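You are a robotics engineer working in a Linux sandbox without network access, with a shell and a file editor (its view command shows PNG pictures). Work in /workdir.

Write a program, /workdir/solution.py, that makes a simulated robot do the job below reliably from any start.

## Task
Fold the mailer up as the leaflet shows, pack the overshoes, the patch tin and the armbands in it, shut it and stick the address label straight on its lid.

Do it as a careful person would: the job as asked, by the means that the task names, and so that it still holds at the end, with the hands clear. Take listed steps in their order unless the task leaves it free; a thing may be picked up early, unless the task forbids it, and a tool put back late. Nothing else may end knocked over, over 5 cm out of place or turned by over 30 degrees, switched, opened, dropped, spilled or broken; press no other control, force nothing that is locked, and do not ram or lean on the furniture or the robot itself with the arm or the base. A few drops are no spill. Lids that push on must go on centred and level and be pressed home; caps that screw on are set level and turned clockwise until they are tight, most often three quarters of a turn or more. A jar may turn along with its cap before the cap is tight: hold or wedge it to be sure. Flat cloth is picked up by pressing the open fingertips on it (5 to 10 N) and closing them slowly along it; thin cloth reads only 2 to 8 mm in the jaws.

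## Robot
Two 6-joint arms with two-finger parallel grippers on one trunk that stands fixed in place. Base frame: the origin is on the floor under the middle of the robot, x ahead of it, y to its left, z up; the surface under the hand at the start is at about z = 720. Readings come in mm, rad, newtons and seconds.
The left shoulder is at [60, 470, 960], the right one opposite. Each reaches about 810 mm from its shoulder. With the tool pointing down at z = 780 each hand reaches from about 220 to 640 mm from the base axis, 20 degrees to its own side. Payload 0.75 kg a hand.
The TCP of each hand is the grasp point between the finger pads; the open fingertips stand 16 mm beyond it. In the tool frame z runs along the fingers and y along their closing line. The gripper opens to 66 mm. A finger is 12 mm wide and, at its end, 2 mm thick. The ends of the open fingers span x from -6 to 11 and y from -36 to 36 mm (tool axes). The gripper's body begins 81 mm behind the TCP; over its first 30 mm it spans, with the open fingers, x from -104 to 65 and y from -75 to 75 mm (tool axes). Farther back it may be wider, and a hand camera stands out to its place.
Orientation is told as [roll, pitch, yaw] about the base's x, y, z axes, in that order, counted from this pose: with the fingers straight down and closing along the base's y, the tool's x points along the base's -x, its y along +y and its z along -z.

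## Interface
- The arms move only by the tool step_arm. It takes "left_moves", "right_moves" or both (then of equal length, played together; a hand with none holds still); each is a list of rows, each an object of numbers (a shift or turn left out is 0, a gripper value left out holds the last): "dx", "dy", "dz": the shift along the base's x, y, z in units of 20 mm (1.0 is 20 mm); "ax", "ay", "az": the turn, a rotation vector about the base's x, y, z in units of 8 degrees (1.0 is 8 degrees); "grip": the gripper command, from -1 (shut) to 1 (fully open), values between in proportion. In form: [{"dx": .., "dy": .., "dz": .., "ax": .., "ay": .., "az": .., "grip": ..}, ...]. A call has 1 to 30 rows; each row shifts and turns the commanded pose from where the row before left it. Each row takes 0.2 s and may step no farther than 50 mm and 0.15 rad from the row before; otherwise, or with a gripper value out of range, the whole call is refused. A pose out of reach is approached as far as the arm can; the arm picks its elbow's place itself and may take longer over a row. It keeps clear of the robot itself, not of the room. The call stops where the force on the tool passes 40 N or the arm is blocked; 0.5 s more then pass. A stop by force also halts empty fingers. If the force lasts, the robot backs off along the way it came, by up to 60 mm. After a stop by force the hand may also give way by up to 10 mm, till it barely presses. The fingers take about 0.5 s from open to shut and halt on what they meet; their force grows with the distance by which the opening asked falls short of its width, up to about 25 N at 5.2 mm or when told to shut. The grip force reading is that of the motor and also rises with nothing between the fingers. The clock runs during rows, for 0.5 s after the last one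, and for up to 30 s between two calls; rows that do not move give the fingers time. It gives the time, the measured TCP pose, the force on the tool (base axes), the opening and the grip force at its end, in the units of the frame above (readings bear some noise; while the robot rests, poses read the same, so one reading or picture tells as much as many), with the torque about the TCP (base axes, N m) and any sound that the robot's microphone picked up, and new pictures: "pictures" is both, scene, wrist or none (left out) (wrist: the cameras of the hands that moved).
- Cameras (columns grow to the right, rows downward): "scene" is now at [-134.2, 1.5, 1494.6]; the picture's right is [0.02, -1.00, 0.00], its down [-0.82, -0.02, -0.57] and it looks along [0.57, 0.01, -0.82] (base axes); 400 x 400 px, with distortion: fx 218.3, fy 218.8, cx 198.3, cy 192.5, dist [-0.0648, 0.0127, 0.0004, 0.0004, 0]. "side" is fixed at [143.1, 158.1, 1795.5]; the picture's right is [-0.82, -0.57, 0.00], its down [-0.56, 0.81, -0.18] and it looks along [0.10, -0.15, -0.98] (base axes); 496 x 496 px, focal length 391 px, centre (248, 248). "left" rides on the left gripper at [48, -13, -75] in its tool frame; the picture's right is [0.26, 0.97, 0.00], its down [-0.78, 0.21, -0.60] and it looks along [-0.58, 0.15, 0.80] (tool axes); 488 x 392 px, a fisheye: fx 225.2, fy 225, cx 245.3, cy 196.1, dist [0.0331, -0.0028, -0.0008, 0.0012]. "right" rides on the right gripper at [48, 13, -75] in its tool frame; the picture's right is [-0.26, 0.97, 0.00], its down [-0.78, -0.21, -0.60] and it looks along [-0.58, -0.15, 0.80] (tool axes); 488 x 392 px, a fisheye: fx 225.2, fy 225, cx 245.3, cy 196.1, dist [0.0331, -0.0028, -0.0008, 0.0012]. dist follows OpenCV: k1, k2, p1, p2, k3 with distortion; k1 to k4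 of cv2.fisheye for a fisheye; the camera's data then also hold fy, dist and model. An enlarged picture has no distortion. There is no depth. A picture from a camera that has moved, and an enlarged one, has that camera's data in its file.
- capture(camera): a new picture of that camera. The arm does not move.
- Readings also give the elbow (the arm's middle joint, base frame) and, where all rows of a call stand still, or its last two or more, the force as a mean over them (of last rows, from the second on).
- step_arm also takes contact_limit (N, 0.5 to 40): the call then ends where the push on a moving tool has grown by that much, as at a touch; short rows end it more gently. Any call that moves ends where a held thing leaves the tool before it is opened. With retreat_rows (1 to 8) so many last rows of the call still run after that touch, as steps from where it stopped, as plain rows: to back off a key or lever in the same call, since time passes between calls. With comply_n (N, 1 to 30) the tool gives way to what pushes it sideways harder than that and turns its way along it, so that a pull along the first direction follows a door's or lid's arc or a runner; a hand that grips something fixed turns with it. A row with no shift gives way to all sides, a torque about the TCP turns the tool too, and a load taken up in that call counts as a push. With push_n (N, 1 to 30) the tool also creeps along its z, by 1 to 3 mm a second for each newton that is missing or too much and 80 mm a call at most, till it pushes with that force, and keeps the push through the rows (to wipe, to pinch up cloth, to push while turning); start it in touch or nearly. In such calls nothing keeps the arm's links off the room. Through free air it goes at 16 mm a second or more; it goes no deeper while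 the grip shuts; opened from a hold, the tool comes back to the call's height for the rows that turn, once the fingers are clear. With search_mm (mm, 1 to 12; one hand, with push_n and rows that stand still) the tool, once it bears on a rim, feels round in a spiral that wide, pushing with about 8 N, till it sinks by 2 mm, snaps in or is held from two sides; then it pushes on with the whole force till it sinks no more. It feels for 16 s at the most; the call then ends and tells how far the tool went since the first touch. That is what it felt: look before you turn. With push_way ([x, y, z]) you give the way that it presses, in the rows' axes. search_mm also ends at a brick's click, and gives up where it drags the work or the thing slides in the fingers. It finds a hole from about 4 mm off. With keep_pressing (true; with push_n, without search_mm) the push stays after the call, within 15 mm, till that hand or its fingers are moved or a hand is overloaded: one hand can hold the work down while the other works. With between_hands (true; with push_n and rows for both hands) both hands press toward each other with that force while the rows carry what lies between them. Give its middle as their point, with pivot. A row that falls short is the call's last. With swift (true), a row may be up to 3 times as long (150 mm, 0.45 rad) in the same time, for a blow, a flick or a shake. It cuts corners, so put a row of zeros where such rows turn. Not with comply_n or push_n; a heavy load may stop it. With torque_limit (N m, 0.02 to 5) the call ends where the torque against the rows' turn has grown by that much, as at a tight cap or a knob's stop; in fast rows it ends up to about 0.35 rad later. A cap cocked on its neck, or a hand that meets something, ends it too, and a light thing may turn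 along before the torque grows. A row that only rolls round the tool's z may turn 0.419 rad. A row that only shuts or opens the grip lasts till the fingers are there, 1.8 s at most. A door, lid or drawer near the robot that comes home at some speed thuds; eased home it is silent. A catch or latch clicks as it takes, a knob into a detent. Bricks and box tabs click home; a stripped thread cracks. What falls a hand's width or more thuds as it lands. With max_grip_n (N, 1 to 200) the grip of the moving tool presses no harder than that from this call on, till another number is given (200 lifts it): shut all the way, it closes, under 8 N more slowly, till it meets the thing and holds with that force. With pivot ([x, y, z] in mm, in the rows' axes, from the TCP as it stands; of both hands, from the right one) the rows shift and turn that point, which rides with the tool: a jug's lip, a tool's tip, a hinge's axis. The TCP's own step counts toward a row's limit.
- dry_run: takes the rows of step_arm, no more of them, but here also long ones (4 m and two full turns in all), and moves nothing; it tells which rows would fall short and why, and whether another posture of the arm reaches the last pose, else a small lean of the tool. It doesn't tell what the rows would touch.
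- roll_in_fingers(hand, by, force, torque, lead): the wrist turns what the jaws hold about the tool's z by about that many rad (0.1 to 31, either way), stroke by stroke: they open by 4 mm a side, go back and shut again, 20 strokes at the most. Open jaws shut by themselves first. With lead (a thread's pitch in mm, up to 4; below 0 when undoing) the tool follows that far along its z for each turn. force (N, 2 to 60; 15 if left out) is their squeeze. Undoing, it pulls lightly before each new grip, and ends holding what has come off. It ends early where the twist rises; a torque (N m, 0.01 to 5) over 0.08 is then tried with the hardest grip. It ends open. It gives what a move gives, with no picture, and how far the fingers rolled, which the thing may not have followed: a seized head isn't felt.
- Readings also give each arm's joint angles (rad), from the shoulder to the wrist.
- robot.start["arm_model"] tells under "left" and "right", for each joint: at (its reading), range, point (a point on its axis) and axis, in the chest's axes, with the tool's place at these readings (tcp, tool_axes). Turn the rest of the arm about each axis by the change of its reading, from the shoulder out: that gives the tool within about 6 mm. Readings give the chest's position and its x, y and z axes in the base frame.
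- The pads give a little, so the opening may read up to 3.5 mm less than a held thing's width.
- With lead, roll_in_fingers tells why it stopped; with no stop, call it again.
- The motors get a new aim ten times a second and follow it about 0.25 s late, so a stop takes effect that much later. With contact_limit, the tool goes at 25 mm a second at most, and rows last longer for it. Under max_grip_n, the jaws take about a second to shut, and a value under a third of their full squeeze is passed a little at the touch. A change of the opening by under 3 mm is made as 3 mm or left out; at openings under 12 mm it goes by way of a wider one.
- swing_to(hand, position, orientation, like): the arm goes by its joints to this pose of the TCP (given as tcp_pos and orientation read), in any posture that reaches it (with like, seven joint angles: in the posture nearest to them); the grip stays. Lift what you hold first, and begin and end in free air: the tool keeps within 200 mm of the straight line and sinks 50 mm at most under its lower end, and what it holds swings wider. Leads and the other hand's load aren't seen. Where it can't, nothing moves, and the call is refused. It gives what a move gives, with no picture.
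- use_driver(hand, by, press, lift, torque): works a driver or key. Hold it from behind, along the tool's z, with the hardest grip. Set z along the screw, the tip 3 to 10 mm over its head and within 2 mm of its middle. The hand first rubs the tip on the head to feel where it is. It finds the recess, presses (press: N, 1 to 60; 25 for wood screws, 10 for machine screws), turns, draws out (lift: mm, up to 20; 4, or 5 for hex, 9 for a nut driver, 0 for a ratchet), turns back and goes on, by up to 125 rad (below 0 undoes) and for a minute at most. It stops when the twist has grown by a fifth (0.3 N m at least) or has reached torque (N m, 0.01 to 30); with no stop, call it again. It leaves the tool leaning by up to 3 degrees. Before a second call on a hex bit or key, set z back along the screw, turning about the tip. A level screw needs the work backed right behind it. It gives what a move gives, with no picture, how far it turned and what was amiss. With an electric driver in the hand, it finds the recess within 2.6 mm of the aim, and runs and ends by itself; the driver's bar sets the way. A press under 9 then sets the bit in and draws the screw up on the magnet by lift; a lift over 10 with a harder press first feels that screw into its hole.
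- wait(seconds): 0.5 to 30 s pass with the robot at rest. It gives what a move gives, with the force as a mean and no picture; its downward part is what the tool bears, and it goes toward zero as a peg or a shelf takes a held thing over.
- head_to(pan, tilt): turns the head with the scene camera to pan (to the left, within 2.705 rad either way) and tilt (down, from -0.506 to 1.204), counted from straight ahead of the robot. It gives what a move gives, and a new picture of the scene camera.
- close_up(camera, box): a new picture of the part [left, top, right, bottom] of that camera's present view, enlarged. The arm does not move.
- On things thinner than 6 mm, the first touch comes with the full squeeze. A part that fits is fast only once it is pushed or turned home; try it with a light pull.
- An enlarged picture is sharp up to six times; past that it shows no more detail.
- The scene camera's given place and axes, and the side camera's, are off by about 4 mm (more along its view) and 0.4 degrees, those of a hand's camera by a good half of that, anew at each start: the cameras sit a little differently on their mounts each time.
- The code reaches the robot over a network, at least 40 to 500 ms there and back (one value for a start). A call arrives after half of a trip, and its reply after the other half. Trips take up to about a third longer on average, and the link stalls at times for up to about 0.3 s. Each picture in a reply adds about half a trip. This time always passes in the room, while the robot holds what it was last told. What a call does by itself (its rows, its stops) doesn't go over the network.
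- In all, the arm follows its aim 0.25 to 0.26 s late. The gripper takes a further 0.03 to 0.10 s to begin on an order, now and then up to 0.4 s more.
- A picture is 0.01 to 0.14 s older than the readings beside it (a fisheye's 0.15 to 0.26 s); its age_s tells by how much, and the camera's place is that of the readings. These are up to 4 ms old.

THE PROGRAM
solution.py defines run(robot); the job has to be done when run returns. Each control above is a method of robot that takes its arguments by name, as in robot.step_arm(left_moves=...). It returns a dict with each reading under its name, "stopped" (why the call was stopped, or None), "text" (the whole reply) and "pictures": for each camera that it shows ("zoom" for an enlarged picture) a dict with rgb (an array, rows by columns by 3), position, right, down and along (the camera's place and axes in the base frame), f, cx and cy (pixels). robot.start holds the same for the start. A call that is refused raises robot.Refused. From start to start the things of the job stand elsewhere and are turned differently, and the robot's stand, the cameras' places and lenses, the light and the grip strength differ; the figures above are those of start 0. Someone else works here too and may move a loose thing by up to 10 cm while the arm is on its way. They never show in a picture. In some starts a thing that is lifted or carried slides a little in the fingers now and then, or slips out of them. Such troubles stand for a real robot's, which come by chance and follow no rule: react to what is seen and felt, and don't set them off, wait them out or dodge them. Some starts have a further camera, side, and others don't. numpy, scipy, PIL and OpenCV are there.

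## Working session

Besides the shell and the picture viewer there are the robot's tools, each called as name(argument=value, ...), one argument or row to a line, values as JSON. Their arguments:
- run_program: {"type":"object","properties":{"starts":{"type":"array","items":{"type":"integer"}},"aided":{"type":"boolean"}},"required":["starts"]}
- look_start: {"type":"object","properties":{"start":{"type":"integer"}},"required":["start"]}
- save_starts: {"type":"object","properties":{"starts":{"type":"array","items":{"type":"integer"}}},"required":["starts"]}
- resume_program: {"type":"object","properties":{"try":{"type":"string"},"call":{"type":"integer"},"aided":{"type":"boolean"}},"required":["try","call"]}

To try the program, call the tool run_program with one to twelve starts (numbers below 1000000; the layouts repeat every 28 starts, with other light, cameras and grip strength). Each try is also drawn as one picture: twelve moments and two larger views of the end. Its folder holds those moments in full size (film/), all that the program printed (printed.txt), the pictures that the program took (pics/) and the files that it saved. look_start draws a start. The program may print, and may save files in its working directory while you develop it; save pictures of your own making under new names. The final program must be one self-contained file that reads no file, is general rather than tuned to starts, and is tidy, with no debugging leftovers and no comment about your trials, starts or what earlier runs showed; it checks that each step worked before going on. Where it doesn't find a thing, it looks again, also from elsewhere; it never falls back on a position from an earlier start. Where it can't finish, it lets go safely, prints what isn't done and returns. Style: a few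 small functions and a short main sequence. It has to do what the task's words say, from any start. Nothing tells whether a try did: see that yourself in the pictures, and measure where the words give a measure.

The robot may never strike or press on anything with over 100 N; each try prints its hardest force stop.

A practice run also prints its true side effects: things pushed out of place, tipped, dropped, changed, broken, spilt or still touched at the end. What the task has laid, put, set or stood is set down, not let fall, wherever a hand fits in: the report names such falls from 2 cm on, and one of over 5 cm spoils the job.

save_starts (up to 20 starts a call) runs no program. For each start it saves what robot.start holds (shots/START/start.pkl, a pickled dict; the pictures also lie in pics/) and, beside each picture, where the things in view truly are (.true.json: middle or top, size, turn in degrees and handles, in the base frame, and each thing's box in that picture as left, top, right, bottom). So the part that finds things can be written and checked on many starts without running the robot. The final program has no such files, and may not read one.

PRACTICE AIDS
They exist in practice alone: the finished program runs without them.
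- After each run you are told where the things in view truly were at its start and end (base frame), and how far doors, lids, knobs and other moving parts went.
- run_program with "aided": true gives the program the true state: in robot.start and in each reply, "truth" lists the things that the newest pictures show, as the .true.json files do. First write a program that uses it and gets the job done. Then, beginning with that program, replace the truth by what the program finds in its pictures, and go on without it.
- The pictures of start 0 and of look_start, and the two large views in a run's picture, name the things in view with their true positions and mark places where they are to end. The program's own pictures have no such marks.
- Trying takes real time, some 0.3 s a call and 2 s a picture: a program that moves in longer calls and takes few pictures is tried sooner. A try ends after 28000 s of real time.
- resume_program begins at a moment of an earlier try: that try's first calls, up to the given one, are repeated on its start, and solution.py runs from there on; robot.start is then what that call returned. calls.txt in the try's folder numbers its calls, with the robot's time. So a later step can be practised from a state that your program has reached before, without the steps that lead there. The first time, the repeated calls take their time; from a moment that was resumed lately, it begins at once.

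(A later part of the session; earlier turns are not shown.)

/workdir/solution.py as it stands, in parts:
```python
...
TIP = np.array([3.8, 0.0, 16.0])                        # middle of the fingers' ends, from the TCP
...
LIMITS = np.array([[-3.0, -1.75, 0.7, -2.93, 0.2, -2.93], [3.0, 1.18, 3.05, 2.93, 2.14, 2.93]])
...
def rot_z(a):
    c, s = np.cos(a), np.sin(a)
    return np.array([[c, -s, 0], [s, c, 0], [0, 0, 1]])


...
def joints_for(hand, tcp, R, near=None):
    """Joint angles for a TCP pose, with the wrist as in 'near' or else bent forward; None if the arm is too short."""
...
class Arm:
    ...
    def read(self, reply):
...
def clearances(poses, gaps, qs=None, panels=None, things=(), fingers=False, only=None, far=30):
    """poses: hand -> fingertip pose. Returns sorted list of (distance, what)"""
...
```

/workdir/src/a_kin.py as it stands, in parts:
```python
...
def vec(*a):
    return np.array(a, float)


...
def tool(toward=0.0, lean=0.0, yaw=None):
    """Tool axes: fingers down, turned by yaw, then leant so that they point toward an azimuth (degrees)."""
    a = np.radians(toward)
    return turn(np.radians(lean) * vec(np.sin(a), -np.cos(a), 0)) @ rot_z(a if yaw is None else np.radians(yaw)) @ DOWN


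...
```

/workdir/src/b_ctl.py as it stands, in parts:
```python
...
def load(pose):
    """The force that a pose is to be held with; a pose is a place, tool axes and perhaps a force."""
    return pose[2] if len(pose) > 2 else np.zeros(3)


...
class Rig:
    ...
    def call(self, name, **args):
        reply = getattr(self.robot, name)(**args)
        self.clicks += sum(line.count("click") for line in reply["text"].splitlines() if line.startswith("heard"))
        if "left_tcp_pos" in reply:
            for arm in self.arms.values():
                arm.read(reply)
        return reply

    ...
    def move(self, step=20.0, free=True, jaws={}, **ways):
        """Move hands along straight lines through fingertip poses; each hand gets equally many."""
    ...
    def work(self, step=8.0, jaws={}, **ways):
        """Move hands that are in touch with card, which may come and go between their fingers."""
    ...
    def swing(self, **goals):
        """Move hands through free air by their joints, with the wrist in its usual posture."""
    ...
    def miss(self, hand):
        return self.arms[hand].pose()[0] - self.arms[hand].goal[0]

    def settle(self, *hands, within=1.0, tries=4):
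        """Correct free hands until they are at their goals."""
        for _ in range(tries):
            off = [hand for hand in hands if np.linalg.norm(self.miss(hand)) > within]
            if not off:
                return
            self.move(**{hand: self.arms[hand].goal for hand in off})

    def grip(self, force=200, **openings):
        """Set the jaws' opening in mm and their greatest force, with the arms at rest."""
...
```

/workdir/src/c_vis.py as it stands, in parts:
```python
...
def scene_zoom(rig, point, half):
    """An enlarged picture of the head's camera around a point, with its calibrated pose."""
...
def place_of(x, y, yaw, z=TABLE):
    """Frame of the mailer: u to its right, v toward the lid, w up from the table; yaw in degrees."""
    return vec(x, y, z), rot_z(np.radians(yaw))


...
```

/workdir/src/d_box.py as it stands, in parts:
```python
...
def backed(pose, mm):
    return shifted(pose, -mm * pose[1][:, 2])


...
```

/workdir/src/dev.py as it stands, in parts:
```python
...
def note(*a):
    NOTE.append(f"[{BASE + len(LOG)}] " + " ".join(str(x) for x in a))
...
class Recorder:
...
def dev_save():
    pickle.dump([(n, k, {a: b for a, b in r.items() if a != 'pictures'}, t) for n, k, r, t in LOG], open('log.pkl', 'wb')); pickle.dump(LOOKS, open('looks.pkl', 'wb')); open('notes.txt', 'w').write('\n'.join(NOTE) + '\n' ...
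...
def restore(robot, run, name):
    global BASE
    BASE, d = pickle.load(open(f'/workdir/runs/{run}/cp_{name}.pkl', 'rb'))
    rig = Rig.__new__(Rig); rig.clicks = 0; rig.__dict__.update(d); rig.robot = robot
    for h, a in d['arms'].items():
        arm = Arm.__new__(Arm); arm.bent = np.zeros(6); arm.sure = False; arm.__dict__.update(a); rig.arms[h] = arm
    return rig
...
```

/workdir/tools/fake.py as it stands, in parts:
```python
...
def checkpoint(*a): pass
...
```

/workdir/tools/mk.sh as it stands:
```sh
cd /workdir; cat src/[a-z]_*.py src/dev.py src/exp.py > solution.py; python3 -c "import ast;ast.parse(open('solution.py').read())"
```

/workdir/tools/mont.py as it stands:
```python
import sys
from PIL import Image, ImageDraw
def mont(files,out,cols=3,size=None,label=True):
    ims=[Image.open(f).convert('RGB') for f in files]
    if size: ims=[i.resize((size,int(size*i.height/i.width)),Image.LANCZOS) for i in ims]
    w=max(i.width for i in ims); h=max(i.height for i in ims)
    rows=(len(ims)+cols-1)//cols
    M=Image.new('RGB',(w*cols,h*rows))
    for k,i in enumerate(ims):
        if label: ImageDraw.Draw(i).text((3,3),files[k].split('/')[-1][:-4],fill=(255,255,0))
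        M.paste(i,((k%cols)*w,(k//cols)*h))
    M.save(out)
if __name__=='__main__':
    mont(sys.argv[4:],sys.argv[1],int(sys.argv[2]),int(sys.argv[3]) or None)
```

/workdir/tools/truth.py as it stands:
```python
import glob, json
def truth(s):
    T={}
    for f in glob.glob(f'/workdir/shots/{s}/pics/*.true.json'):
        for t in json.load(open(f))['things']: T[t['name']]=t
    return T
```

View /workdir/runs/081_start9/film.png

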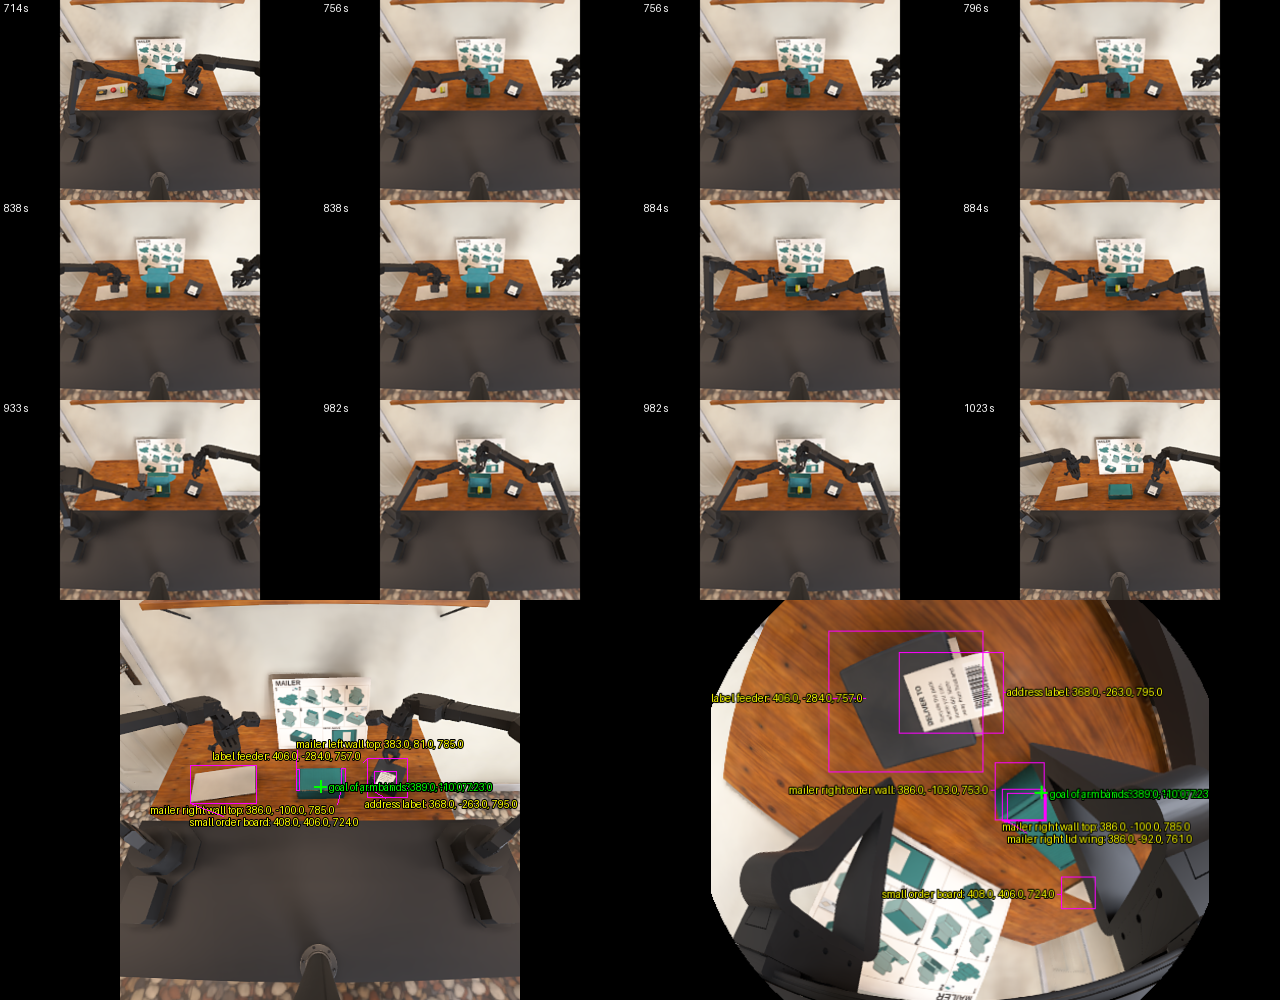

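```bash
cd /workdir
python3 - <<'EOF'
import json,glob,numpy as np
for s in range(28):
    T={}
    for f in glob.glob(f'shots/{s}/pics/*.true.json')+glob.glob(f'shots/{s}/*.true.json'):
        d=json.load(open(f))
        for t in (d if isinstance(d,list) else d.get('things',d)): T[t['name']]=t
    l=T.get('address label'); f=T.get('label feeder')
    if l is None and f is not None:
        a=np.radians(f['yaw']+90); c=np.array(f['centre'][:2])-43*np.array([np.cos(a),np.sin(a)]); az=f['yaw']+90
    elif l: c=np.array(l['centre'][:2]); az=l['yaw']+90
    else: print(s,'none'); continue
    a=np.radians(az); e=c-40*np.array([np.cos(a),np.sin(a)])
    print(s,e.round(),az, end=' | ')
print(l,f)
EOF
ls runs/081_start9 runs/081_start9/film | head -40
```

```text
0 [ 303. -348.] -18.0 | 1 [ 413. -237.] 11.0 | 2 [ 357. -399.] 1.0 | 3 [ 313. -381.] -35.0 | 4 [ 285. -274.] -12.0 | 5 [ 368. -206.] 3.0 | 6 [ 308. -245.] 8.0 | 7 [ 339. -219.] 3.0 | 8 [ 336. -299.] -19.0 | 9 [ 333. -244.] -28.0 | 10 [ 332. -379.] 16.0 | 11 [ 377. -332.] 29.0 | 12 [ 306. -256.] 8.0 | 13 [ 345. -341.] 30.0 | 14 [ 303. -316.] -27.0 | 15 [ 288. -384.] -31.0 | 16 [ 319. -365.] 6.0 | 17 [ 338. -276.] 17.0 | 18 [ 425. -215.] -21.0 | 19 [ 272. -252.] -15.0 | 20 [ 371. -407.] -39.0 | 21 [ 419. -422.] 22.0 | 22 [ 398. -241.] -10.0 | 23 [ 328. -280.] 13.0 | 24 [ 317. -276.] -28.0 | 25 [ 359. -303.] 39.0 | 26 [ 351. -351.] -7.0 | 27 [ 360. -260.] 27.0 | {'name': 'address label', 'centre': [396.0, -242.0, 795.0], 'size': [60.0, 80.0, 0.0], 'yaw': -63.0, 'tilt': 0, 'foot_top_z': [794.0, 796.0]} None
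runs/081_start9:
calls.txt
cp_packed.pkl
cp_shut.pkl
cp_tray.pkl
cp_wings.pkl
film
film.png
log.pkl
looks.pkl
notes.txt
pics
printed.txt
solution.py

runs/081_start9/film:
00_714s.png
01_756s.png
02_756s.png
03_796s.png
04_838s.png
05_838s.png
06_884s.png
07_884s.png
08_933s.png
09_982s.png
10_982s.png
11_1023s.png
```

```bash
cd /workdir && cat > src/exp.py <<'EOF'
def run(robot):
    robot=Recorder(robot)
    try:
        rig=restore(robot,'081_start9','shut')
        L=vec(368,-263,-118)+rig.true_off
        at,B=place_of(*L,795); az=L[2]+90
        def lab(u,v,z,toward,lean,yaw,finger=0,opening=0):
            R=tool(az+toward,lean,az+yaw)
            return at+B@vec(u,v,z)-R[:,1]*finger*opening/2,R
        def tr(tag):
            r=rig.call('close_up',camera='scene',box=[200,120,320,240]); t=[t for t in r['truth'] if t['name']=='address label']; note(tag,t)
        scene_zoom(rig,at,90)
        scene_zoom(rig,vec(*rig.blank[:2],780),130)
        rig.swing(right=lab(90,-20,15,90,62,90))
        rig.call('wait',seconds=.5); rig.call('capture',camera='right'); rig.call('close_up',camera='right',box=[124,40,364,280])
        rig.move(right=lab(90,-20,100,90,50,90))
        rig.grip(right=16)
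        rig.swing(right=lab(0,-80,40,0,62,-90))
        rig.move(step=8,right=lab(0,-50,-3,0,62,-90)); rig.settle('right')
        rig.call('wait',seconds=.5); rig.call('capture',camera='right')
        rig.move(step=4,right=lab(0,-31,-3,0,62,-90))
        rig.call('wait',seconds=.5); rig.call('capture',camera='right'); tr('before')
        checkpoint(rig,'at')
        rig.grip(right=0); note(rig.arms['right'].gap); tr('pinched')
        rig.call('wait',seconds=.5); rig.call('capture',camera='right')
        rig.move(step=3,right=lab(0,-50,8,0,62,-90)); tr('pulled')
        rig.move(step=5,right=lab(0,-70,50,0,62,-90)); tr('up')
        rig.call('wait',seconds=.5); rig.call('capture',camera='right')
        rig.swing(left=(at+B@vec(-110,-40,50),tool(-90,60,-90)))
        rig.call('wait',seconds=.5); rig.call('capture',camera='left'); rig.call('close_up',camera='left',box=[124,40,364,280])
        checkpoint(rig,'held')
    except Exception: print(traceback.format_exc()[-400:])
    finally: dev_save()
EOF
sh tools/mk.sh; sed -n 1,60p tools/fake.py
```

```text
"""offline check of the moves: python3 tools/fake.py 'code using rig' layouts..."""
import sys,pickle,subprocess,collections,multiprocessing
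subprocess.run('sh /workdir/tools/mk.sh',shell=True,cwd='/workdir')
src=open('/workdir/solution.py').read(); exec(compile(src,'/workdir/solution.py','exec'))
sys.path.insert(0,'/workdir/tools'); from layouts import things as lay_things, rect
def _play(self,paths,jaws={}):
    for h,P in paths.items():
        arm=self.arms[h]; arm.q=arm.aim=P[-1][0]; p,R=arm.pose()
        if p[2]<TABLE+3:
            q=arm.solve(vec(p[0],p[1],TABLE+3),R,arm.q)
            if q is not None: arm.q=q
        self.rows+=len(P)/len(paths)
    for h,mm in jaws.items(): self.arms[h].opening=self.arms[h].gap=mm
Arm.learn=lambda s:None
def _call(s,name,**k):
    for a in s.arms.values(): a.gap=a.opening
    s.rows+=k.get('seconds',0)*5+4
Rig.call=_call
def look(rig,*a,**k): pass
def rep(*a,**k): return collections.defaultdict(float)
def checkpoint(*a): pass
def find_good(rig,name): return vec(*rig.T[name]['centre'][:2],rig.T[name]['yaw'])
def one(arg):
    code,s=arg; NOTE.clear()
    class R: start=pickle.load(open(f'/workdir/shots/{s}/start.pkl','rb'))
    rig=Rig(R); T,o=lay_things(s); rig.true_things=o; rig.angles={}; rig.rows=0; rig.T=T
    rig.blank=vec(*T['mailer']['centre'][:2],T['mailer']['yaw'])
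    for h,a in rig.arms.items(): a.q=a.aim=a.joints(REST[h]); a.goal=REST[h]
    try: exec(code,globals(),{'rig':rig,'s':s})
    except Trouble as e: note('  CLEAR',caller_of(e),{'TROUBLE '+str(e)[:30]:-99})
    return s,list(NOTE),rig.rows/5
def caller_of(e): return '>'.join(f'{f.name}:{f.lineno}' for f in [f for f in traceback.extract_tb(e.__traceback__) if f.name not in('move','swing','joints','<dictcomp>','<module>','one')][-2:])
if __name__=='__main__':
    L=[int(x) for x in sys.argv[2:]] or [0,3,9,12,20,27]
    with multiprocessing.Pool() as P: res=P.map(one,[(sys.argv[1],s) for s in L])
    W=collections.defaultdict(lambda:collections.defaultdict(list))
    for s,notes,t in res:
        for n in notes:
            if 'CLEAR' in n:
                head,d=n.split('CLEAR ')[1].split(' {',1)
                for k,v in eval('{'+d).items(): W[head][k].append((v,s))
    for head,d in W.items(): print(head,'; '.join(f"{k} {min(v)[0]}@{min(v)[1]}x{len({s for _,s in v})}" for k,v in d.items()))
    print('time',round(max(t for _,_,t in res)))
```

resume_program(
  try="081_start9",
  call=600,
  aided=true,
)

```text
start 9: the program ran to its end; ended at 1037 s after 7 calls; force stops 0; side effects: none; picture: runs/082_start9/film.png
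truly, at the start (base frame, mm): mailer middle [333.0, 29.0, 721.0], turned -91.0 degrees; overshoes middle [394.0, 490.0, 737.0], turned 93.0 degrees; mailer inside top [337.0, 29.0, 723.0], turned -91.0 degrees; patch tin middle [415.0, 392.0, 737.0], turned 9.0 degrees; armbands middle [418.0, 314.0, 737.0], turned 14.0 degrees; address label middle [368.0, -263.0, 795.0], turned -118.0 degrees; mailer front wall middle [247.0, 30.0, 721.0], turned to 0.0 degrees (shut 90.0, open 0.0); mailer right front ear middle [247.0, -83.0, 721.0], turned to -0.0 degrees (shut 90.0, open 0.0); small order board middle [408.0, 406.0, 724.0], turned 9.0 degrees; mailer right outer wall middle [331.0, -96.0, 721.0], turned to -0.0 degrees (shut 90.0, open 0.0); mailer back wall middle [418.0, 29.0, 721.0], turned to -0.0 degrees (shut 90.0, open 0.0); mailer left front ear middle [250.0, 144.0, 721.0], turned to -0.0 degrees (shut 90.0, open 0.0); mailer left outer wall middle [334.0, 154.0, 721.0], turned to -0.0 degrees (shut 90.0, open 0.0); mailer right wall top middle [331.0, -130.0, 721.0], turned to 0.0 degrees (shut 90.0, open 0.0); mailer right back ear middle [416.0, -85.0, 721.0], turned to 0.0 degrees (shut 90.0, open 0.0); mailer left wall top middle [334.0, 189.0, 721.0], turned to 0.0 degrees (shut 90.0, open 0.0)
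truly, at the end (base frame, mm): mailer middle [385.0, -11.0, 721.0], turned -90.0 degrees; overshoes middle [395.0, -13.0, 731.0], turned 0.0 degrees; mailer inside top [389.0, -11.0, 723.0], turned -90.0 degrees; patch tin middle [402.0, -24.0, 748.0], turned -61.0 degrees; armbands middle [351.0, -16.0, 759.0], turned 15.0 degrees; address label middle [368.0, -263.0, 795.0], turned -118.0 degrees; label feeder middle [406.0, -284.0, 757.0], turned -118.0 degrees; mailer left wall top middle [384.0, 80.0, 785.0], turned to 82.5 degrees (shut 90.0, open 0.0); small order board middle [408.0, 406.0, 724.0], turned 9.0 degrees; mailer right wall top middle [385.0, -101.0, 785.0], turned to 86.4 degrees (shut 90.0, open 0.0); mailer right outer wall middle [385.0, -104.0, 753.0], turned to 89.6 degrees (shut 90.0, open 0.0); mailer left lid wing middle [382.0, 72.0, 767.0], turned to 88.9 degrees (shut 90.0, open 0.0); mailer right inner wall middle [385.0, -97.0, 754.0], turned to 93.0 degrees (shut 90.0, open 0.0); mailer right lid wing middle [384.0, -92.0, 767.0], turned to 90.5 degrees (shut 90.0, open 0.0); mailer left outer wall middle [384.0, 83.0, 753.0], turned to 89.6 degrees (shut 90.0, open 0.0); mailer left front ear middle [353.0, 79.0, 752.0], turned to 89.5 degrees (shut 90.0, open 0.0)
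truly, parts that move: mailer front wall turns from 90 (shut) to 0 (open) degrees: 0 at the start, 0 to 91.2 on the way, 88.6 at the end; mailer right front ear turns from 90 (shut) to 0 (open) degrees: -0 at the start, -0 to 89.5 on the way, 89.5 at the end; mailer right outer wall turns from 90 (shut) to 0 (open) degrees: -0 at the start, -0 to 90 on the way, 89.6 at the end; mailer back wall turns from 90 (shut) to 0 (open) degrees: -0 at the start, -0 to 91.2 on the way, 91 at the end; mailer left front ear turns from 90 (shut) to 0 (open) degrees: -0 at the start, -0 to 89.5 on the way, 89.5 at the end; mailer left outer wall turns from 90 (shut) to 0 (open) degrees: -0 at the start, -0 to 89.7 on the way, 89.6 at the end; mailer right wall top turns from 90 (shut) to 0 (open) degrees: 0 at the start, 0 to 87.2 on the way, 86.4 at the end; mailer right back ear turns from 90 (shut) to 0 (open) degrees: 0 at the start, 0 to 0 on the way, 0 at the end
ems()}
                  ~~~~~~~~~~~~~~~~~~~~~~^^^^^^^^^^^^^^^^^^^^^^^^^^^^^^^^^^^^^^^^^^^
  File "solution.py", line 1486, in _joints2
    q = _joints(self, pose, near); e = np.degrees(apart(self.pose(q), pose)[1])
  File "solution.py", line 160, in joints
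    raise Trouble(f"the {self.hand} hand cannot reach {pose[0].round()}")
<run_path>.Trouble: the right hand cannot reach [ 306. -332.  895.]
```

```bash
cd /workdir && ls runs/082_start9/pics | grep png; python3 tools/mont.py /tmp/m.png 2 500 runs/082_start9/pics/*zoom*.png runs/082_start9/pics/*right*.png
```

```text
665_zoom.png
666_zoom.png
667_zoom.png
672_right.png
673_zoom.png
```

View /tmp/m.png

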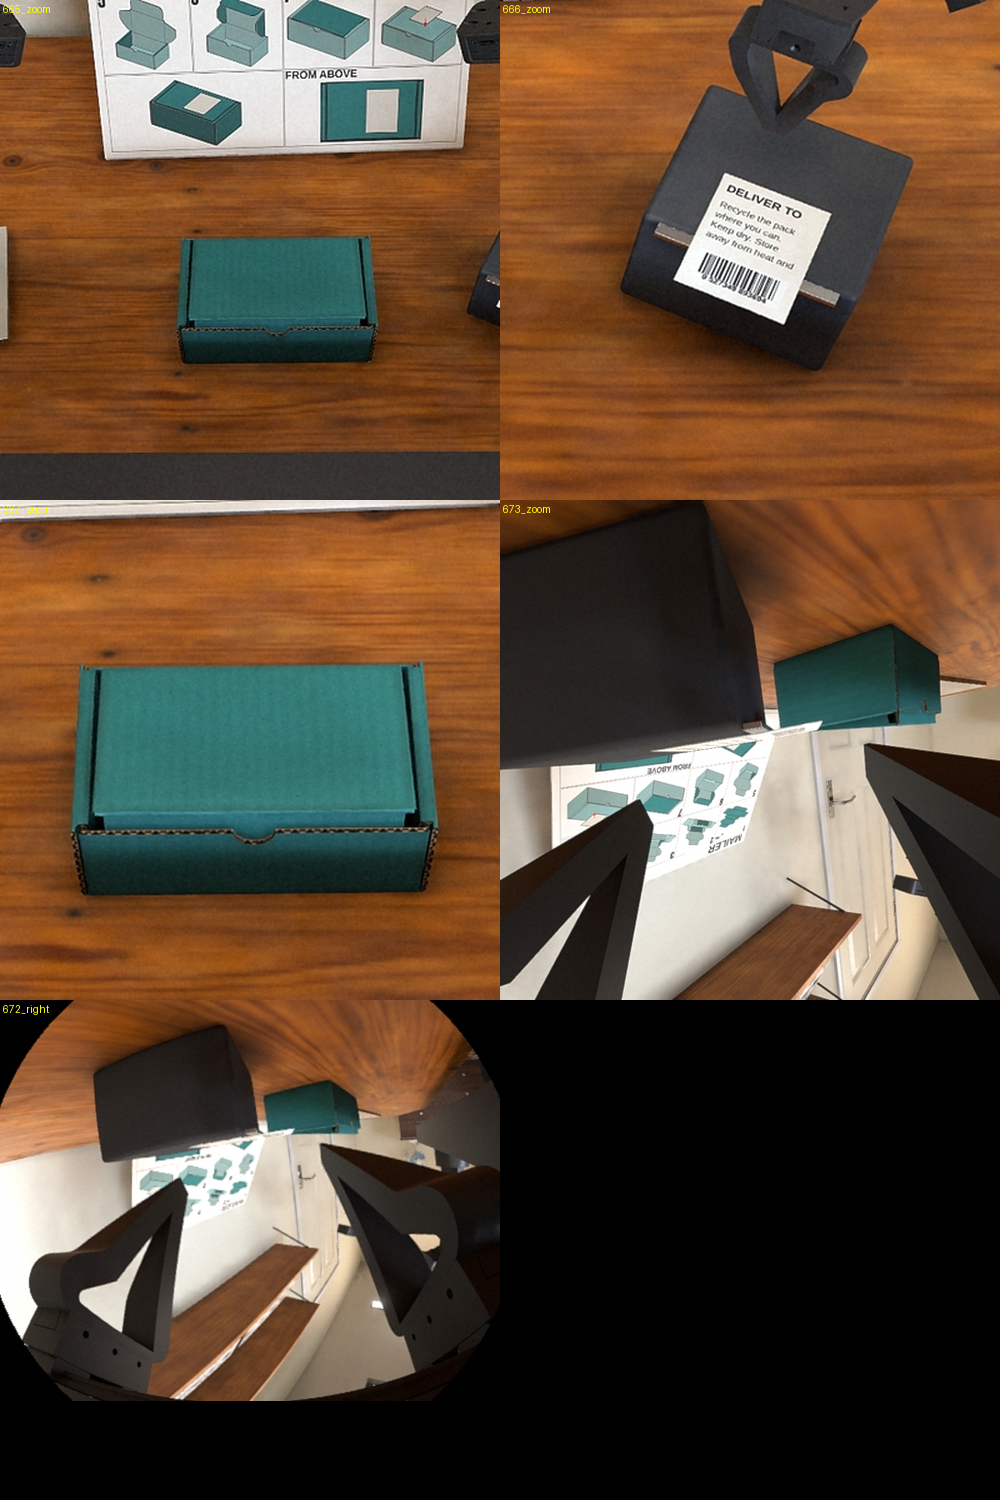

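```bash
cd /workdir && ls shots/0 shots/0/pics; python3 - <<'EOF'
import cv2,numpy as np,pickle
ims=[]
for s in range(12):
    d=pickle.load(open(f'shots/{s}/start.pkl','rb'))
    im=d['pictures']['scene']['rgb']
    # find leaflet: bright area
    ims.append(cv2.resize(im[50:170,120:280],None,fx=2.5,fy=2.5,interpolation=cv2.INTER_CUBIC))
M=np.vstack([np.hstack(ims[i:i+4]) for i in range(0,12,4)])
cv2.imwrite('/tmp/m.png',M[...,::-1])
EOF
grep -l "zoom" runs/*/calls.txt | head -3; ls runs | head -12
```

```text
shots/0:
pics
start.pkl

shots/0/pics:
000_left.json
000_left.png
000_left.true.json
000_right.json
000_right.png
000_right.true.json
000_scene.json
000_scene.png
000_scene.true.json
000_side.json
000_side.png
000_side.true.json
003_start0
004_start0
005_start5
006_start5
006_start9
007_start14
007_start9
008_start9
009_start9
010_start9
011_start9
012_start9
```

View /tmp/m.png

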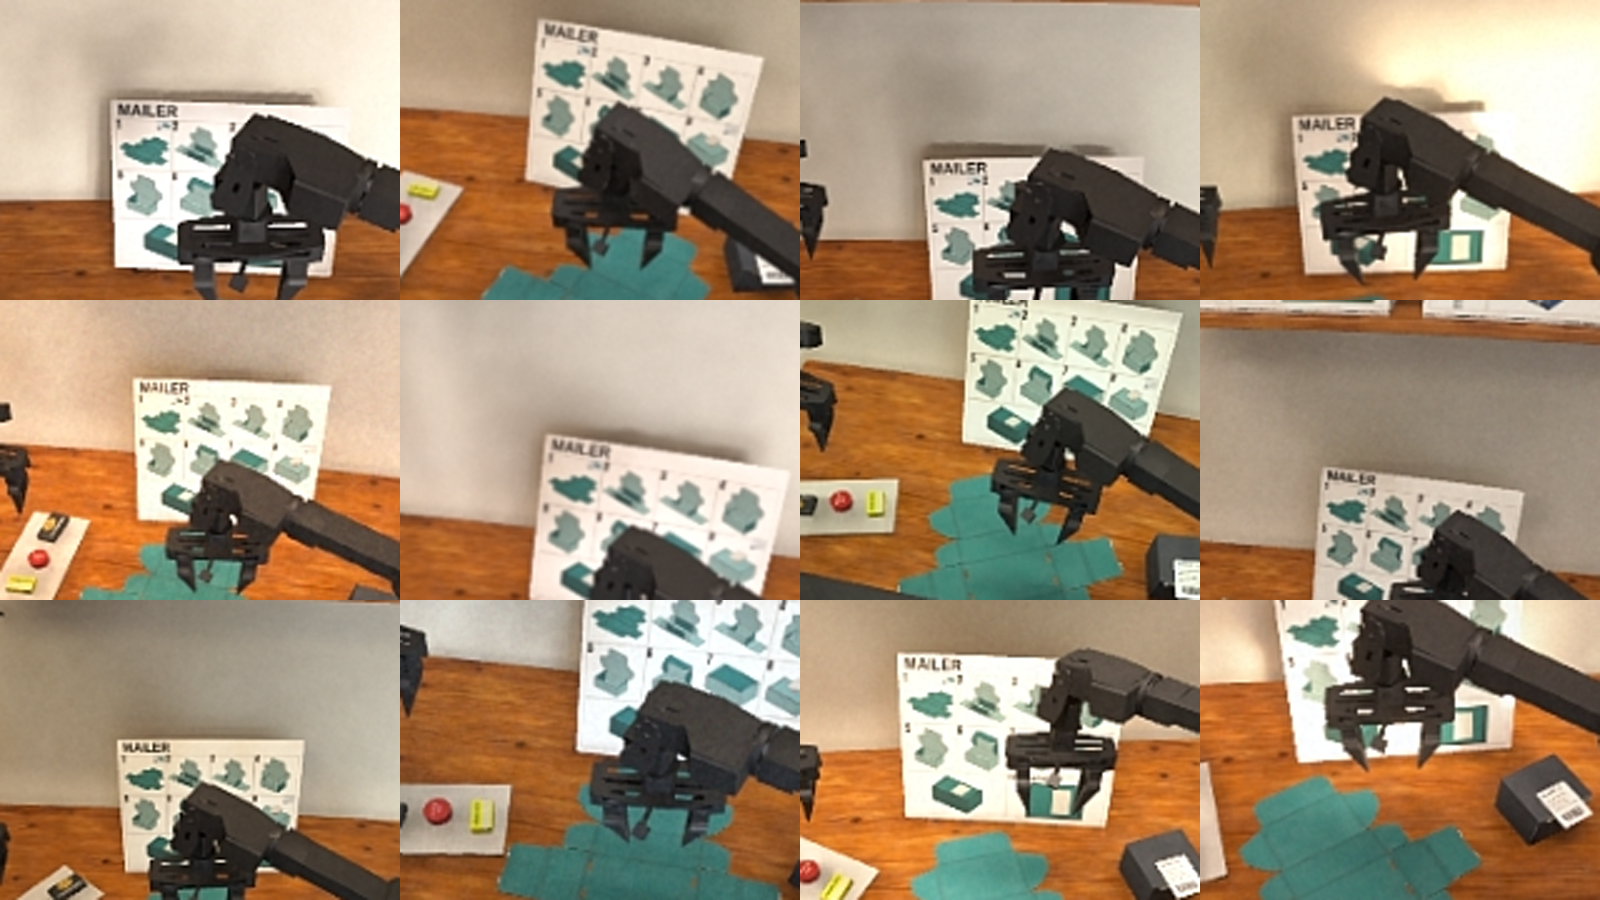

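```bash
cd /workdir && ls runs/003_start0/pics runs/004_start0/pics | grep png | tr '\n' ' '; python3 - <<'EOF'
import cv2,numpy as np,glob
a=cv2.imread('runs/082_start9/pics/665_zoom.png'); print(a.shape)
h=a.shape[0]; c=a[0:int(h*.34),int(h*.2):int(h*.96)]
cv2.imwrite('/tmp/m.png',cv2.resize(c,None,fx=1300/c.shape[1],fy=1300/c.shape[1],interpolation=cv2.INTER_CUBIC))
EOF
python3 tools/mont.py /tmp/m2.png 5 260 runs/003_start0/pics/*zoom*.png
```

```text
000_left.png 000_right.png 000_scene.png 000_side.png 002_scene.png 003_zoom.png 004_zoom.png 005_zoom.png 006_zoom.png 007_zoom.png 008_zoom.png 009_zoom.png 010_zoom.png 011_zoom.png 012_right.png 013_scene.png 014_zoom.png 000_left.png 000_right.png 000_scene.png 000_side.png 001_scene.png 003_right.png 006_zoom.png 007_zoom.png 008_zoom.png 009_right.png 012_zoom.png 013_zoom.png 014_zoom.png 015_right.png 018_zoom.png 019_zoom.png 020_zoom.png 021_right.png 023_zoom.png 024_zoom.png 026_zoom.png 027_right.png 030_zoom.png 031_zoom.png 032_zoom.png (400, 400, 3)
```

View /tmp/m.png

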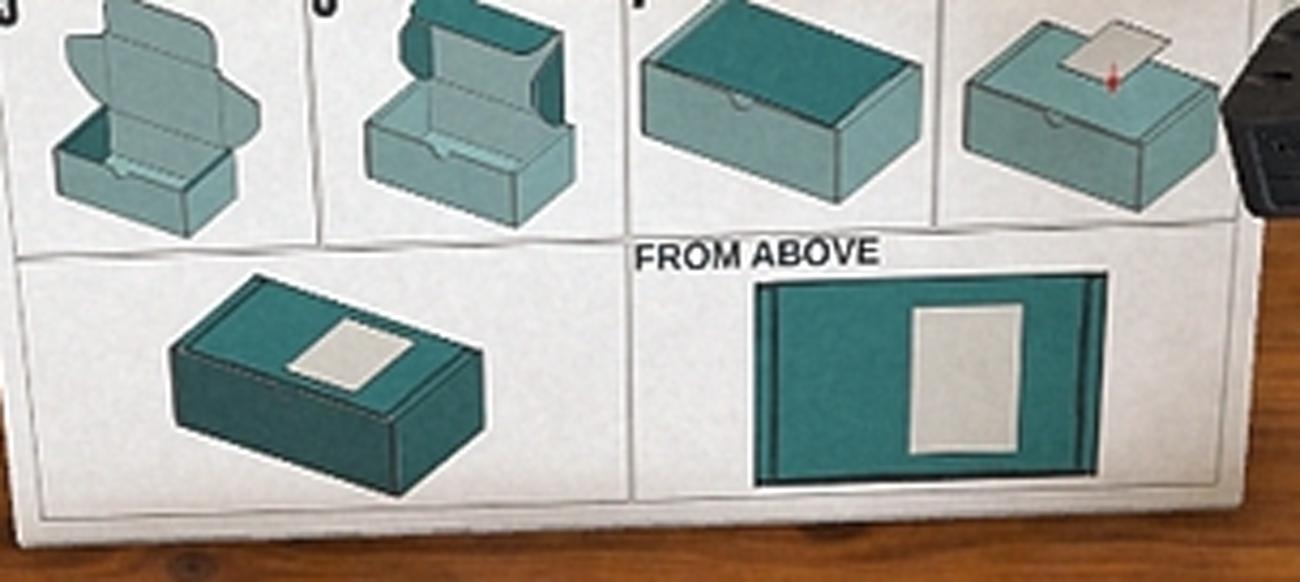

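View /tmp/m2.png

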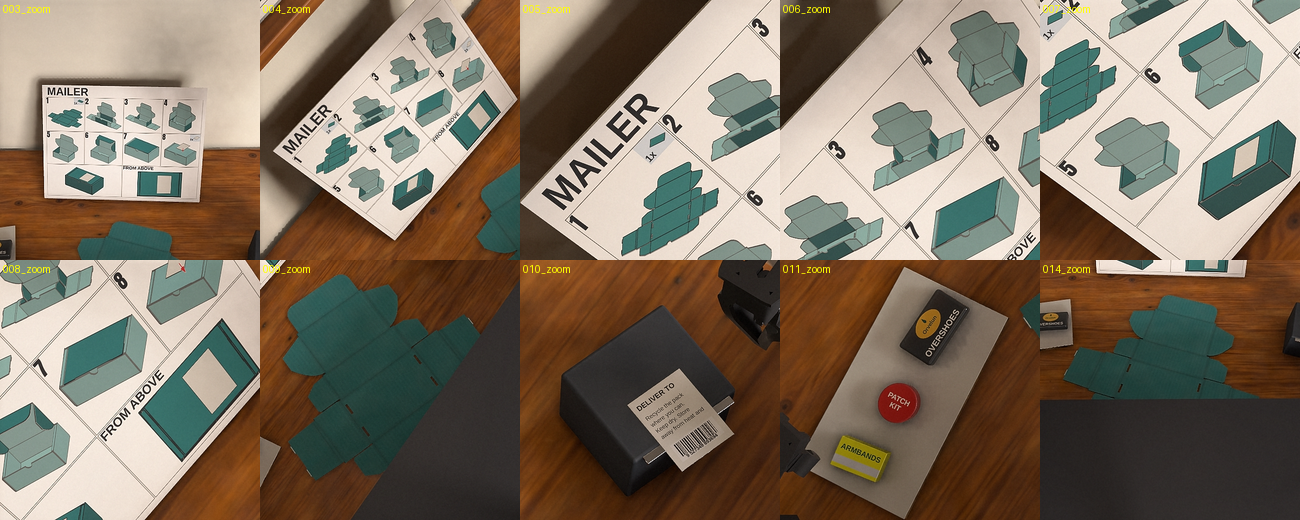

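```bash
cd /workdir && cat tools/plan.py | head -50; cat tools/layouts.py | head -30; cat > /tmp/q7.py <<'EOF'
import sys; sys.path.insert(0,'/workdir/tools')
exec(open('/workdir/solution.py').read())
from layouts import things as lay_things
def margin(hand,p,R,things):
    q=joints_for(hand,p-R@TIP,R)
    if q is None: return -99,'far'
    best=None
    m=np.minimum(q-LIMITS[0],LIMITS[1]-q); j=m.argmin()
    c=clearances({hand:(p,R)},{hand:16},{hand:q},things=things,far=30)
    c=[x for x in c if 'finger-label' not in x[1]]
    return min((100*m[j],f'q{j+1}'),(c[0][0],c[0][1][6:]))
for off in (0,20,40,60,90):
  for lean in (80,70,62,55,45):
    row=[]
    for sg in (90,-90):
        res=[]
        for s in range(28):
            T,o=lay_things(s)
            n,c,size,yaw=o['label feeder']; az=yaw+90
            at,B=place_of(*(c[:2]-43*rot_z(np.radians(yaw))[:2,1]),yaw,795)
            R=tool(az+off,lean,az+off+sg); p=at+B@vec(20*(off>0),-30,0)
            res.append(margin('right',p,R,[o['label feeder']]))
        at,B=place_of(392,0,-90,789); R=tool(off,lean,off+sg)
        lay=margin('right',at+B@vec(10+20*(off>0),-28,0),R,[])
        bad=[r for r in res if r[0]<5]
        row.append(f"{sg}: bad {len(bad)} {min(res)[0]:.0f} {set(r[1] for r in bad)} lay {lay[0]:.0f} {lay[1]}")
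    print(off,lean,' | '.join(row))
EOF
python3 /tmp/q7.py
```

```text
import sys, itertools, re
IGNORE=[]
CHECK=False
import glob
for f in sorted(glob.glob('/workdir/src/[a-d]_*.py'))+['/workdir/src/dev.py']: exec(open(f).read())
from scipy.spatial import cKDTree
def bpose(box, hand, point, aim, finger=0, gap=0):
    s=SIDE[hand]; at,B=place_of(*box)
    R=rot_z(np.radians(box[2]+90))@(aim if np.ndim(aim)==2 and s==1 else np.diag([1,-1,1])@aim@np.diag([1,-1,1]) if np.ndim(aim)==2 else tool(s*aim[0],aim[1],s*aim[2]))
    return at+B@(vec(*point)*[s,1,1])-R@vec(0,s*finger*gap/2,0),R
def slabs(box,feeder=232,goods=245):
    at,B=place_of(*box)
    return [('FEEDER',at+B@vec(feeder+150,120,37.5),[300,330,75],box[2]),('GOODS',at+B@vec(-goods-150,60,13),[300,500,26],box[2])]
def ik(hand,pose,near=None):
    q=joints_for(hand,pose[0]-pose[1]@TIP,pose[1],near)
    if q is None: return None,-1
    w=pose[0]-pose[1]@(TIP+[0,0,HAND])-vec(60,-470*SIDE[hand],960)
    return q,min(604-np.linalg.norm(w),5+100*np.min(np.minimum(q-LIMITS[0],LIMITS[1]-q)[[0,1,3,4,5]]))
def frame(box,angles,things=None,show=3,tag='',**hands):
    poses={h:bpose(box,h,*a) for h,a in hands.items()}; gaps={h:(a[3] if len(a)>3 else 0) for h,a in hands.items()}
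    iks={h:ik(h,p) for h,p in poses.items()}
    c=clearances(poses,gaps,{h:v[0] for h,v in iks.items()},panel_poses(place_of(*box),angles),slabs(box) if things is None else things)
    if show: print(tag,{h[0]:round(v[1]) for h,v in iks.items()},[(round(d),w.replace('right','R').replace('left','L')) for d,w in c[:show]])
    return min(c[0][0],min(v[1] for v in iks.values()))
def panel_cloud(box,angles,d=7):
    out=[]
    for n,(p,R) in panel_poses(place_of(*box),angles).items():
        poly=np.array(PANELS[n][3],float); g=np.stack(np.meshgrid(np.arange(poly[:,0].min(),poly[:,0].max(),d),np.arange(poly[:,1].min(),poly[:,1].max(),d),[0]),-1).reshape(-1,3)
        g=np.vstack([g[poly_dist(g,poly)==0],rim(poly,3.0)[0]]); out.append(g@R.T+p)
    return np.vstack(out)
BODY=np.vstack([_surf(*v,d=20) for v in PARTS.values()])
def search(boxes,hand,frames,aims,top=6,other=None,slab={},fingerw=True):
    """frames: list of (angles, point, finger, gap); one aim for all"""
    pre=[]
    for box in boxes:
        for angles,point,finger,gap in frames:
            cloud=panel_cloud(box,angles)
            if other:
                p,R=bpose(box,'left' if hand=='right' else 'right',*other); cloud=np.vstack([cloud,np.vstack(list(PART_PTS.values())+[finger_pts(0,1),finger_pts(0,-1)])@R.T+p])
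            F=np.vstack([finger_pts(gap,s) for s in (1,-1)]); F=F[F[:,2]<-20][::2]
            pre.append((box,cKDTree(cloud),point,finger,gap,F,slabs(box,**slab)))
    res=[]; cut=-99
    for aim in aims:
        worst=(99,'')
        for k,(box,tree,point,finger,gap,F,things) in enumerate(pre):
            p,R=bpose(box,hand,point,aim,finger,gap); m=ik(hand,(p,R))[1]
            if m<5: worst=(-99,'ik'); break
            P=BODY@R.T+p
            c=[(m,'ik'),(P[:,2].min()-TABLE,'table'),(box_dist(P,(-400,-700,773),(182,700,835)).min(),'deck')]+[(box_dist((P-c)@rot_z(np.radians(y)),-np.array(sz)/2,np.array(sz)/2).min(),n) for n,c,sz,y in things]
            if min(c)[0]>cut:
import sys; sys.path.insert(0,'/workdir/tools')
import numpy as np
from truth import truth
def rect(c,size,yaw):
    a=np.radians(yaw); R=np.array([[np.cos(a),-np.sin(a)],[np.sin(a),np.cos(a)]])
    return np.array([[1,1],[1,-1],[-1,-1],[-1,1]])*np.array(size[:2])/2@R.T+np.array(c[:2])
def things(s):
    T=truth(s); out={}
    for n in ('overshoes','patch tin','armbands','small order board','label feeder'):
        if n in T: out[n]=(n,np.array(T[n]['centre']),T[n]['size'],T[n]['yaw'])
    if 'label feeder' not in out:
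        l=T['address label']; a=np.radians(l['yaw']+90)
        out['label feeder']=('label feeder',np.r_[np.array(l['centre'][:2])+43*np.array([np.cos(a),np.sin(a)]),757.5],[120,118,75],l['yaw'])
    if 'small order board' not in out:
        a,b=np.array(T['overshoes']['centre']),np.array(T['armbands']['centre']); out['small order board']=('small order board',np.r_[((a*1.1+b)/2.1)[:2],724.5],[270,150,9],np.degrees(np.arctan2(*(a-b)[1::-1])))
    return T,out
if __name__=='__main__':
    for s in range(28):
        T,o=things(s); row=[]
        def span(n,x0,x1):
            P=rect(*o[n][1:]); Q=np.vstack([np.linspace(a,b,60) for a,b in zip(P,np.roll(P,-1,0))]); Q=Q[(Q[:,0]>x0)&(Q[:,0]<x1)]
            return (Q[:,1].min(),Q[:,1].max()) if len(Q) else (700,-700)
        for xc in (290,330,375):
            row.append((int(span('small order board',xc-55,xc+55)[0]),int(span('label feeder',xc-55,xc+55)[1])))
        m=T['mailer']
        print(s,m['centre'][:2],m['yaw'],'|',row,[a-b for a,b in row],'feeder',o['label feeder'][1][:2].round(),'all',int(span('small order board',0,900)[0]),int(span('label feeder',0,900)[1]))
0 80 90: bad 27 -31 {'wrist-deck'} lay -31 fore-deck | -90: bad 28 -31 {'wrist-deck'} lay -31 wrist-deck
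0 70 90: bad 24 -31 {'wrist-deck', 'd405-deck', 'motor-deck', 'q4'} lay -12 wrist-deck | -90: bad 25 -31 {'wrist-deck', 'q4', 'motor-deck', 'd405-deck'} lay -12 wrist-deck
0 62 90: bad 14 -26 {'rail-deck', 'motor-deck', 'q4'} lay 9 motor-deck | -90: bad 16 -26 {'motor-deck', 'rail-deck', 'q4', 'd405-deck'} lay 9 motor-deck
0 55 90: bad 12 -29 {'rail-deck', 'q4'} lay 30 motor-deck | -90: bad 14 -29 {'rail-deck', 'q4', 'd405-deck'} lay 30 motor-deck
0 45 90: bad 11 -21 {'rail-deck', 'q4'} lay 39 rail-deck | -90: bad 11 -23 {'rail-deck', 'q4'} lay 16 q6
20 80 90: bad 25 -31 {'wrist-deck', 'q4'} lay -31 wrist-deck | -90: bad 25 -31 {'wrist-deck', 'q4'} lay -31 wrist-deck
20 70 90: bad 23 -31 {'wrist-deck', 'd405-deck', 'motor-deck', 'q4'} lay -12 wrist-deck | -90: bad 22 -31 {'wrist-deck', 'motor-deck', 'q4'} lay -12 wrist-deck
20 62 90: bad 18 -28 {'motor-deck', 'rail-deck', 'd405-deck', 'q4'} lay 9 motor-deck | -90: bad 16 -28 {'rail-deck', 'motor-deck', 'q4'} lay 9 motor-deck
20 55 90: bad 14 -29 {'rail-deck', 'q4'} lay 27 d405-deck | -90: bad 14 -29 {'rail-deck', 'q4'} lay 31 motor-deck
20 45 90: bad 13 -26 {'rail-deck', 'q4'} lay 36 q5 | -90: bad 12 -26 {'rail-deck', 'q4'} lay 23 q6
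40 80 90: bad 22 -31 {'wrist-deck', 'fore-deck', 'd405-deck'} lay -26 wrist-deck | -90: bad 21 -31 {'wrist-deck', 'q4'} lay -26 wrist-deck
40 70 90: bad 21 -31 {'wrist-deck', 'q4', 'motor-deck', 'd405-deck'} lay -5 d405-deck | -90: bad 19 -31 {'wrist-deck', 'motor-deck', 'q4'} lay -3 wrist-deck
40 62 90: bad 17 -26 {'motor-deck', 'rail-deck', 'd405-deck', 'q4'} lay 5 d405-deck | -90: bad 13 -26 {'rail-deck', 'motor-deck', 'q4'} lay 22 wrist-deck
40 55 90: bad 14 -29 {'rail-deck', 'd405-deck', 'q4'} lay 20 d405-deck | -90: bad 13 -29 {'rail-deck', 'q4'} lay 31 q5
40 45 90: bad 10 -25 {'rail-deck', 'q4'} lay 9 q5 | -90: bad 11 -22 {'rail-deck', 'q4'} lay 8 q5
60 80 90: bad 16 -31 {'wrist-deck', 'q4', 'd405-deck'} lay -8 q4 | -90: bad 12 -31 {'wrist-deck', 'fore-deck', 'q4'} lay -6 q4
60 70 90: bad 16 -27 {'wrist-deck', 'q4', 'd405-deck'} lay -7 q4 | -90: bad 11 -26 {'wrist-deck', 'q4', 'motor-deck', 'stalk-deck'} lay -4 q4
60 62 90: bad 13 -26 {'rail-deck', 'q4', 'd405-deck'} lay -5 q4 | -90: bad 9 -26 {'rail-deck', 'q4', 'stalk-deck', 'fish-deck'} lay -2 q4
60 55 90: bad 11 -29 {'rail-deck', 'q4', 'd405-deck'} lay -1 q4 | -90: bad 8 -29 {'rail-deck', 'q4'} lay 3 q4
60 45 90: bad 8 -15 {'rail-deck', 'q4'} lay -3 q5 | -90: bad 7 -17 {'rail-deck', 'q4'} lay -2 q5
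90 80 90: bad 10 -30 {'wrist-deck', 'd405-deck'} lay 12 rail-table | -90: bad 6 -30 {'wrist-deck'} lay 12 rail-table
90 70 90: bad 10 -27 {'d405-deck'} lay 31 rail-table | -90: bad 4 -11 {'wrist-deck', 'motor-deck'} lay 31 rail-table
90 62 90: bad 8 -13 {'d405-deck'} lay 47 rail-table | -90: bad 1 -1 {'fish-deck'} lay 47 q2
90 55 90: bad 7 -1 {'d405-deck'} lay 48 q5 | -90: bad 1 1 {'fish-deck'} lay 48 q5
90 45 90: bad 0 8 set() lay 24 q6 | -90: bad 0 12 set() lay 35 q5
```

```bash
cd /workdir && cat > src/exp.py <<'EOF'
def run(robot):
    robot=Recorder(robot)
    try:
        rig=restore(robot,'081_start9','shut')
        L=vec(368,-263,-118)+rig.true_off
        at,B=place_of(*L,795); az=L[2]+90
        def lab(u,v,z,toward=85,lean=66,back=0):
            return backed((at+B@vec(u,v,z),tool(az+toward,lean,az+toward-90)),back)
        def tr(tag):
            rig.call('wait',seconds=.5); rig.call('capture',camera='right')
            r=rig.call('close_up',camera='left',box=[144,60,344,260]); t=[(t['centre'],t['yaw'],t['tilt'],t['size'],t.get('foot_top_z')) for t in r['truth'] if t['name']=='address label']; note(tag,t,rig.arms['right'].gap,rig.miss('right'),rig.arms['right'].force)
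        rig.grip(right=20)
        rig.swing(right=lab(60,-32,60,back=30))
        rig.swing(left=(at+B@vec(-110,-20,45),tool(-100,55,-100)))
        rig.move(step=8,right=lab(42,-32,0)); rig.settle('right')
        tr('near')
        rig.move(step=4,right=lab(21,-32,-2)); rig.settle('right')
        tr('at')
        checkpoint(rig,'at')
        rig.grip(right=0); tr('pinched')
        rig.work(step=3,right=lab(21,-34,10)); tr('10 up')
        rig.work(step=3,right=lab(21,-38,30)); tr('30 up')
        rig.work(step=5,right=lab(21,-48,70)); tr('up')
        checkpoint(rig,'held')
    except Exception: print(traceback.format_exc()[-400:])
    finally: dev_save()
EOF
sh tools/mk.sh
```

```text
(no output)
```

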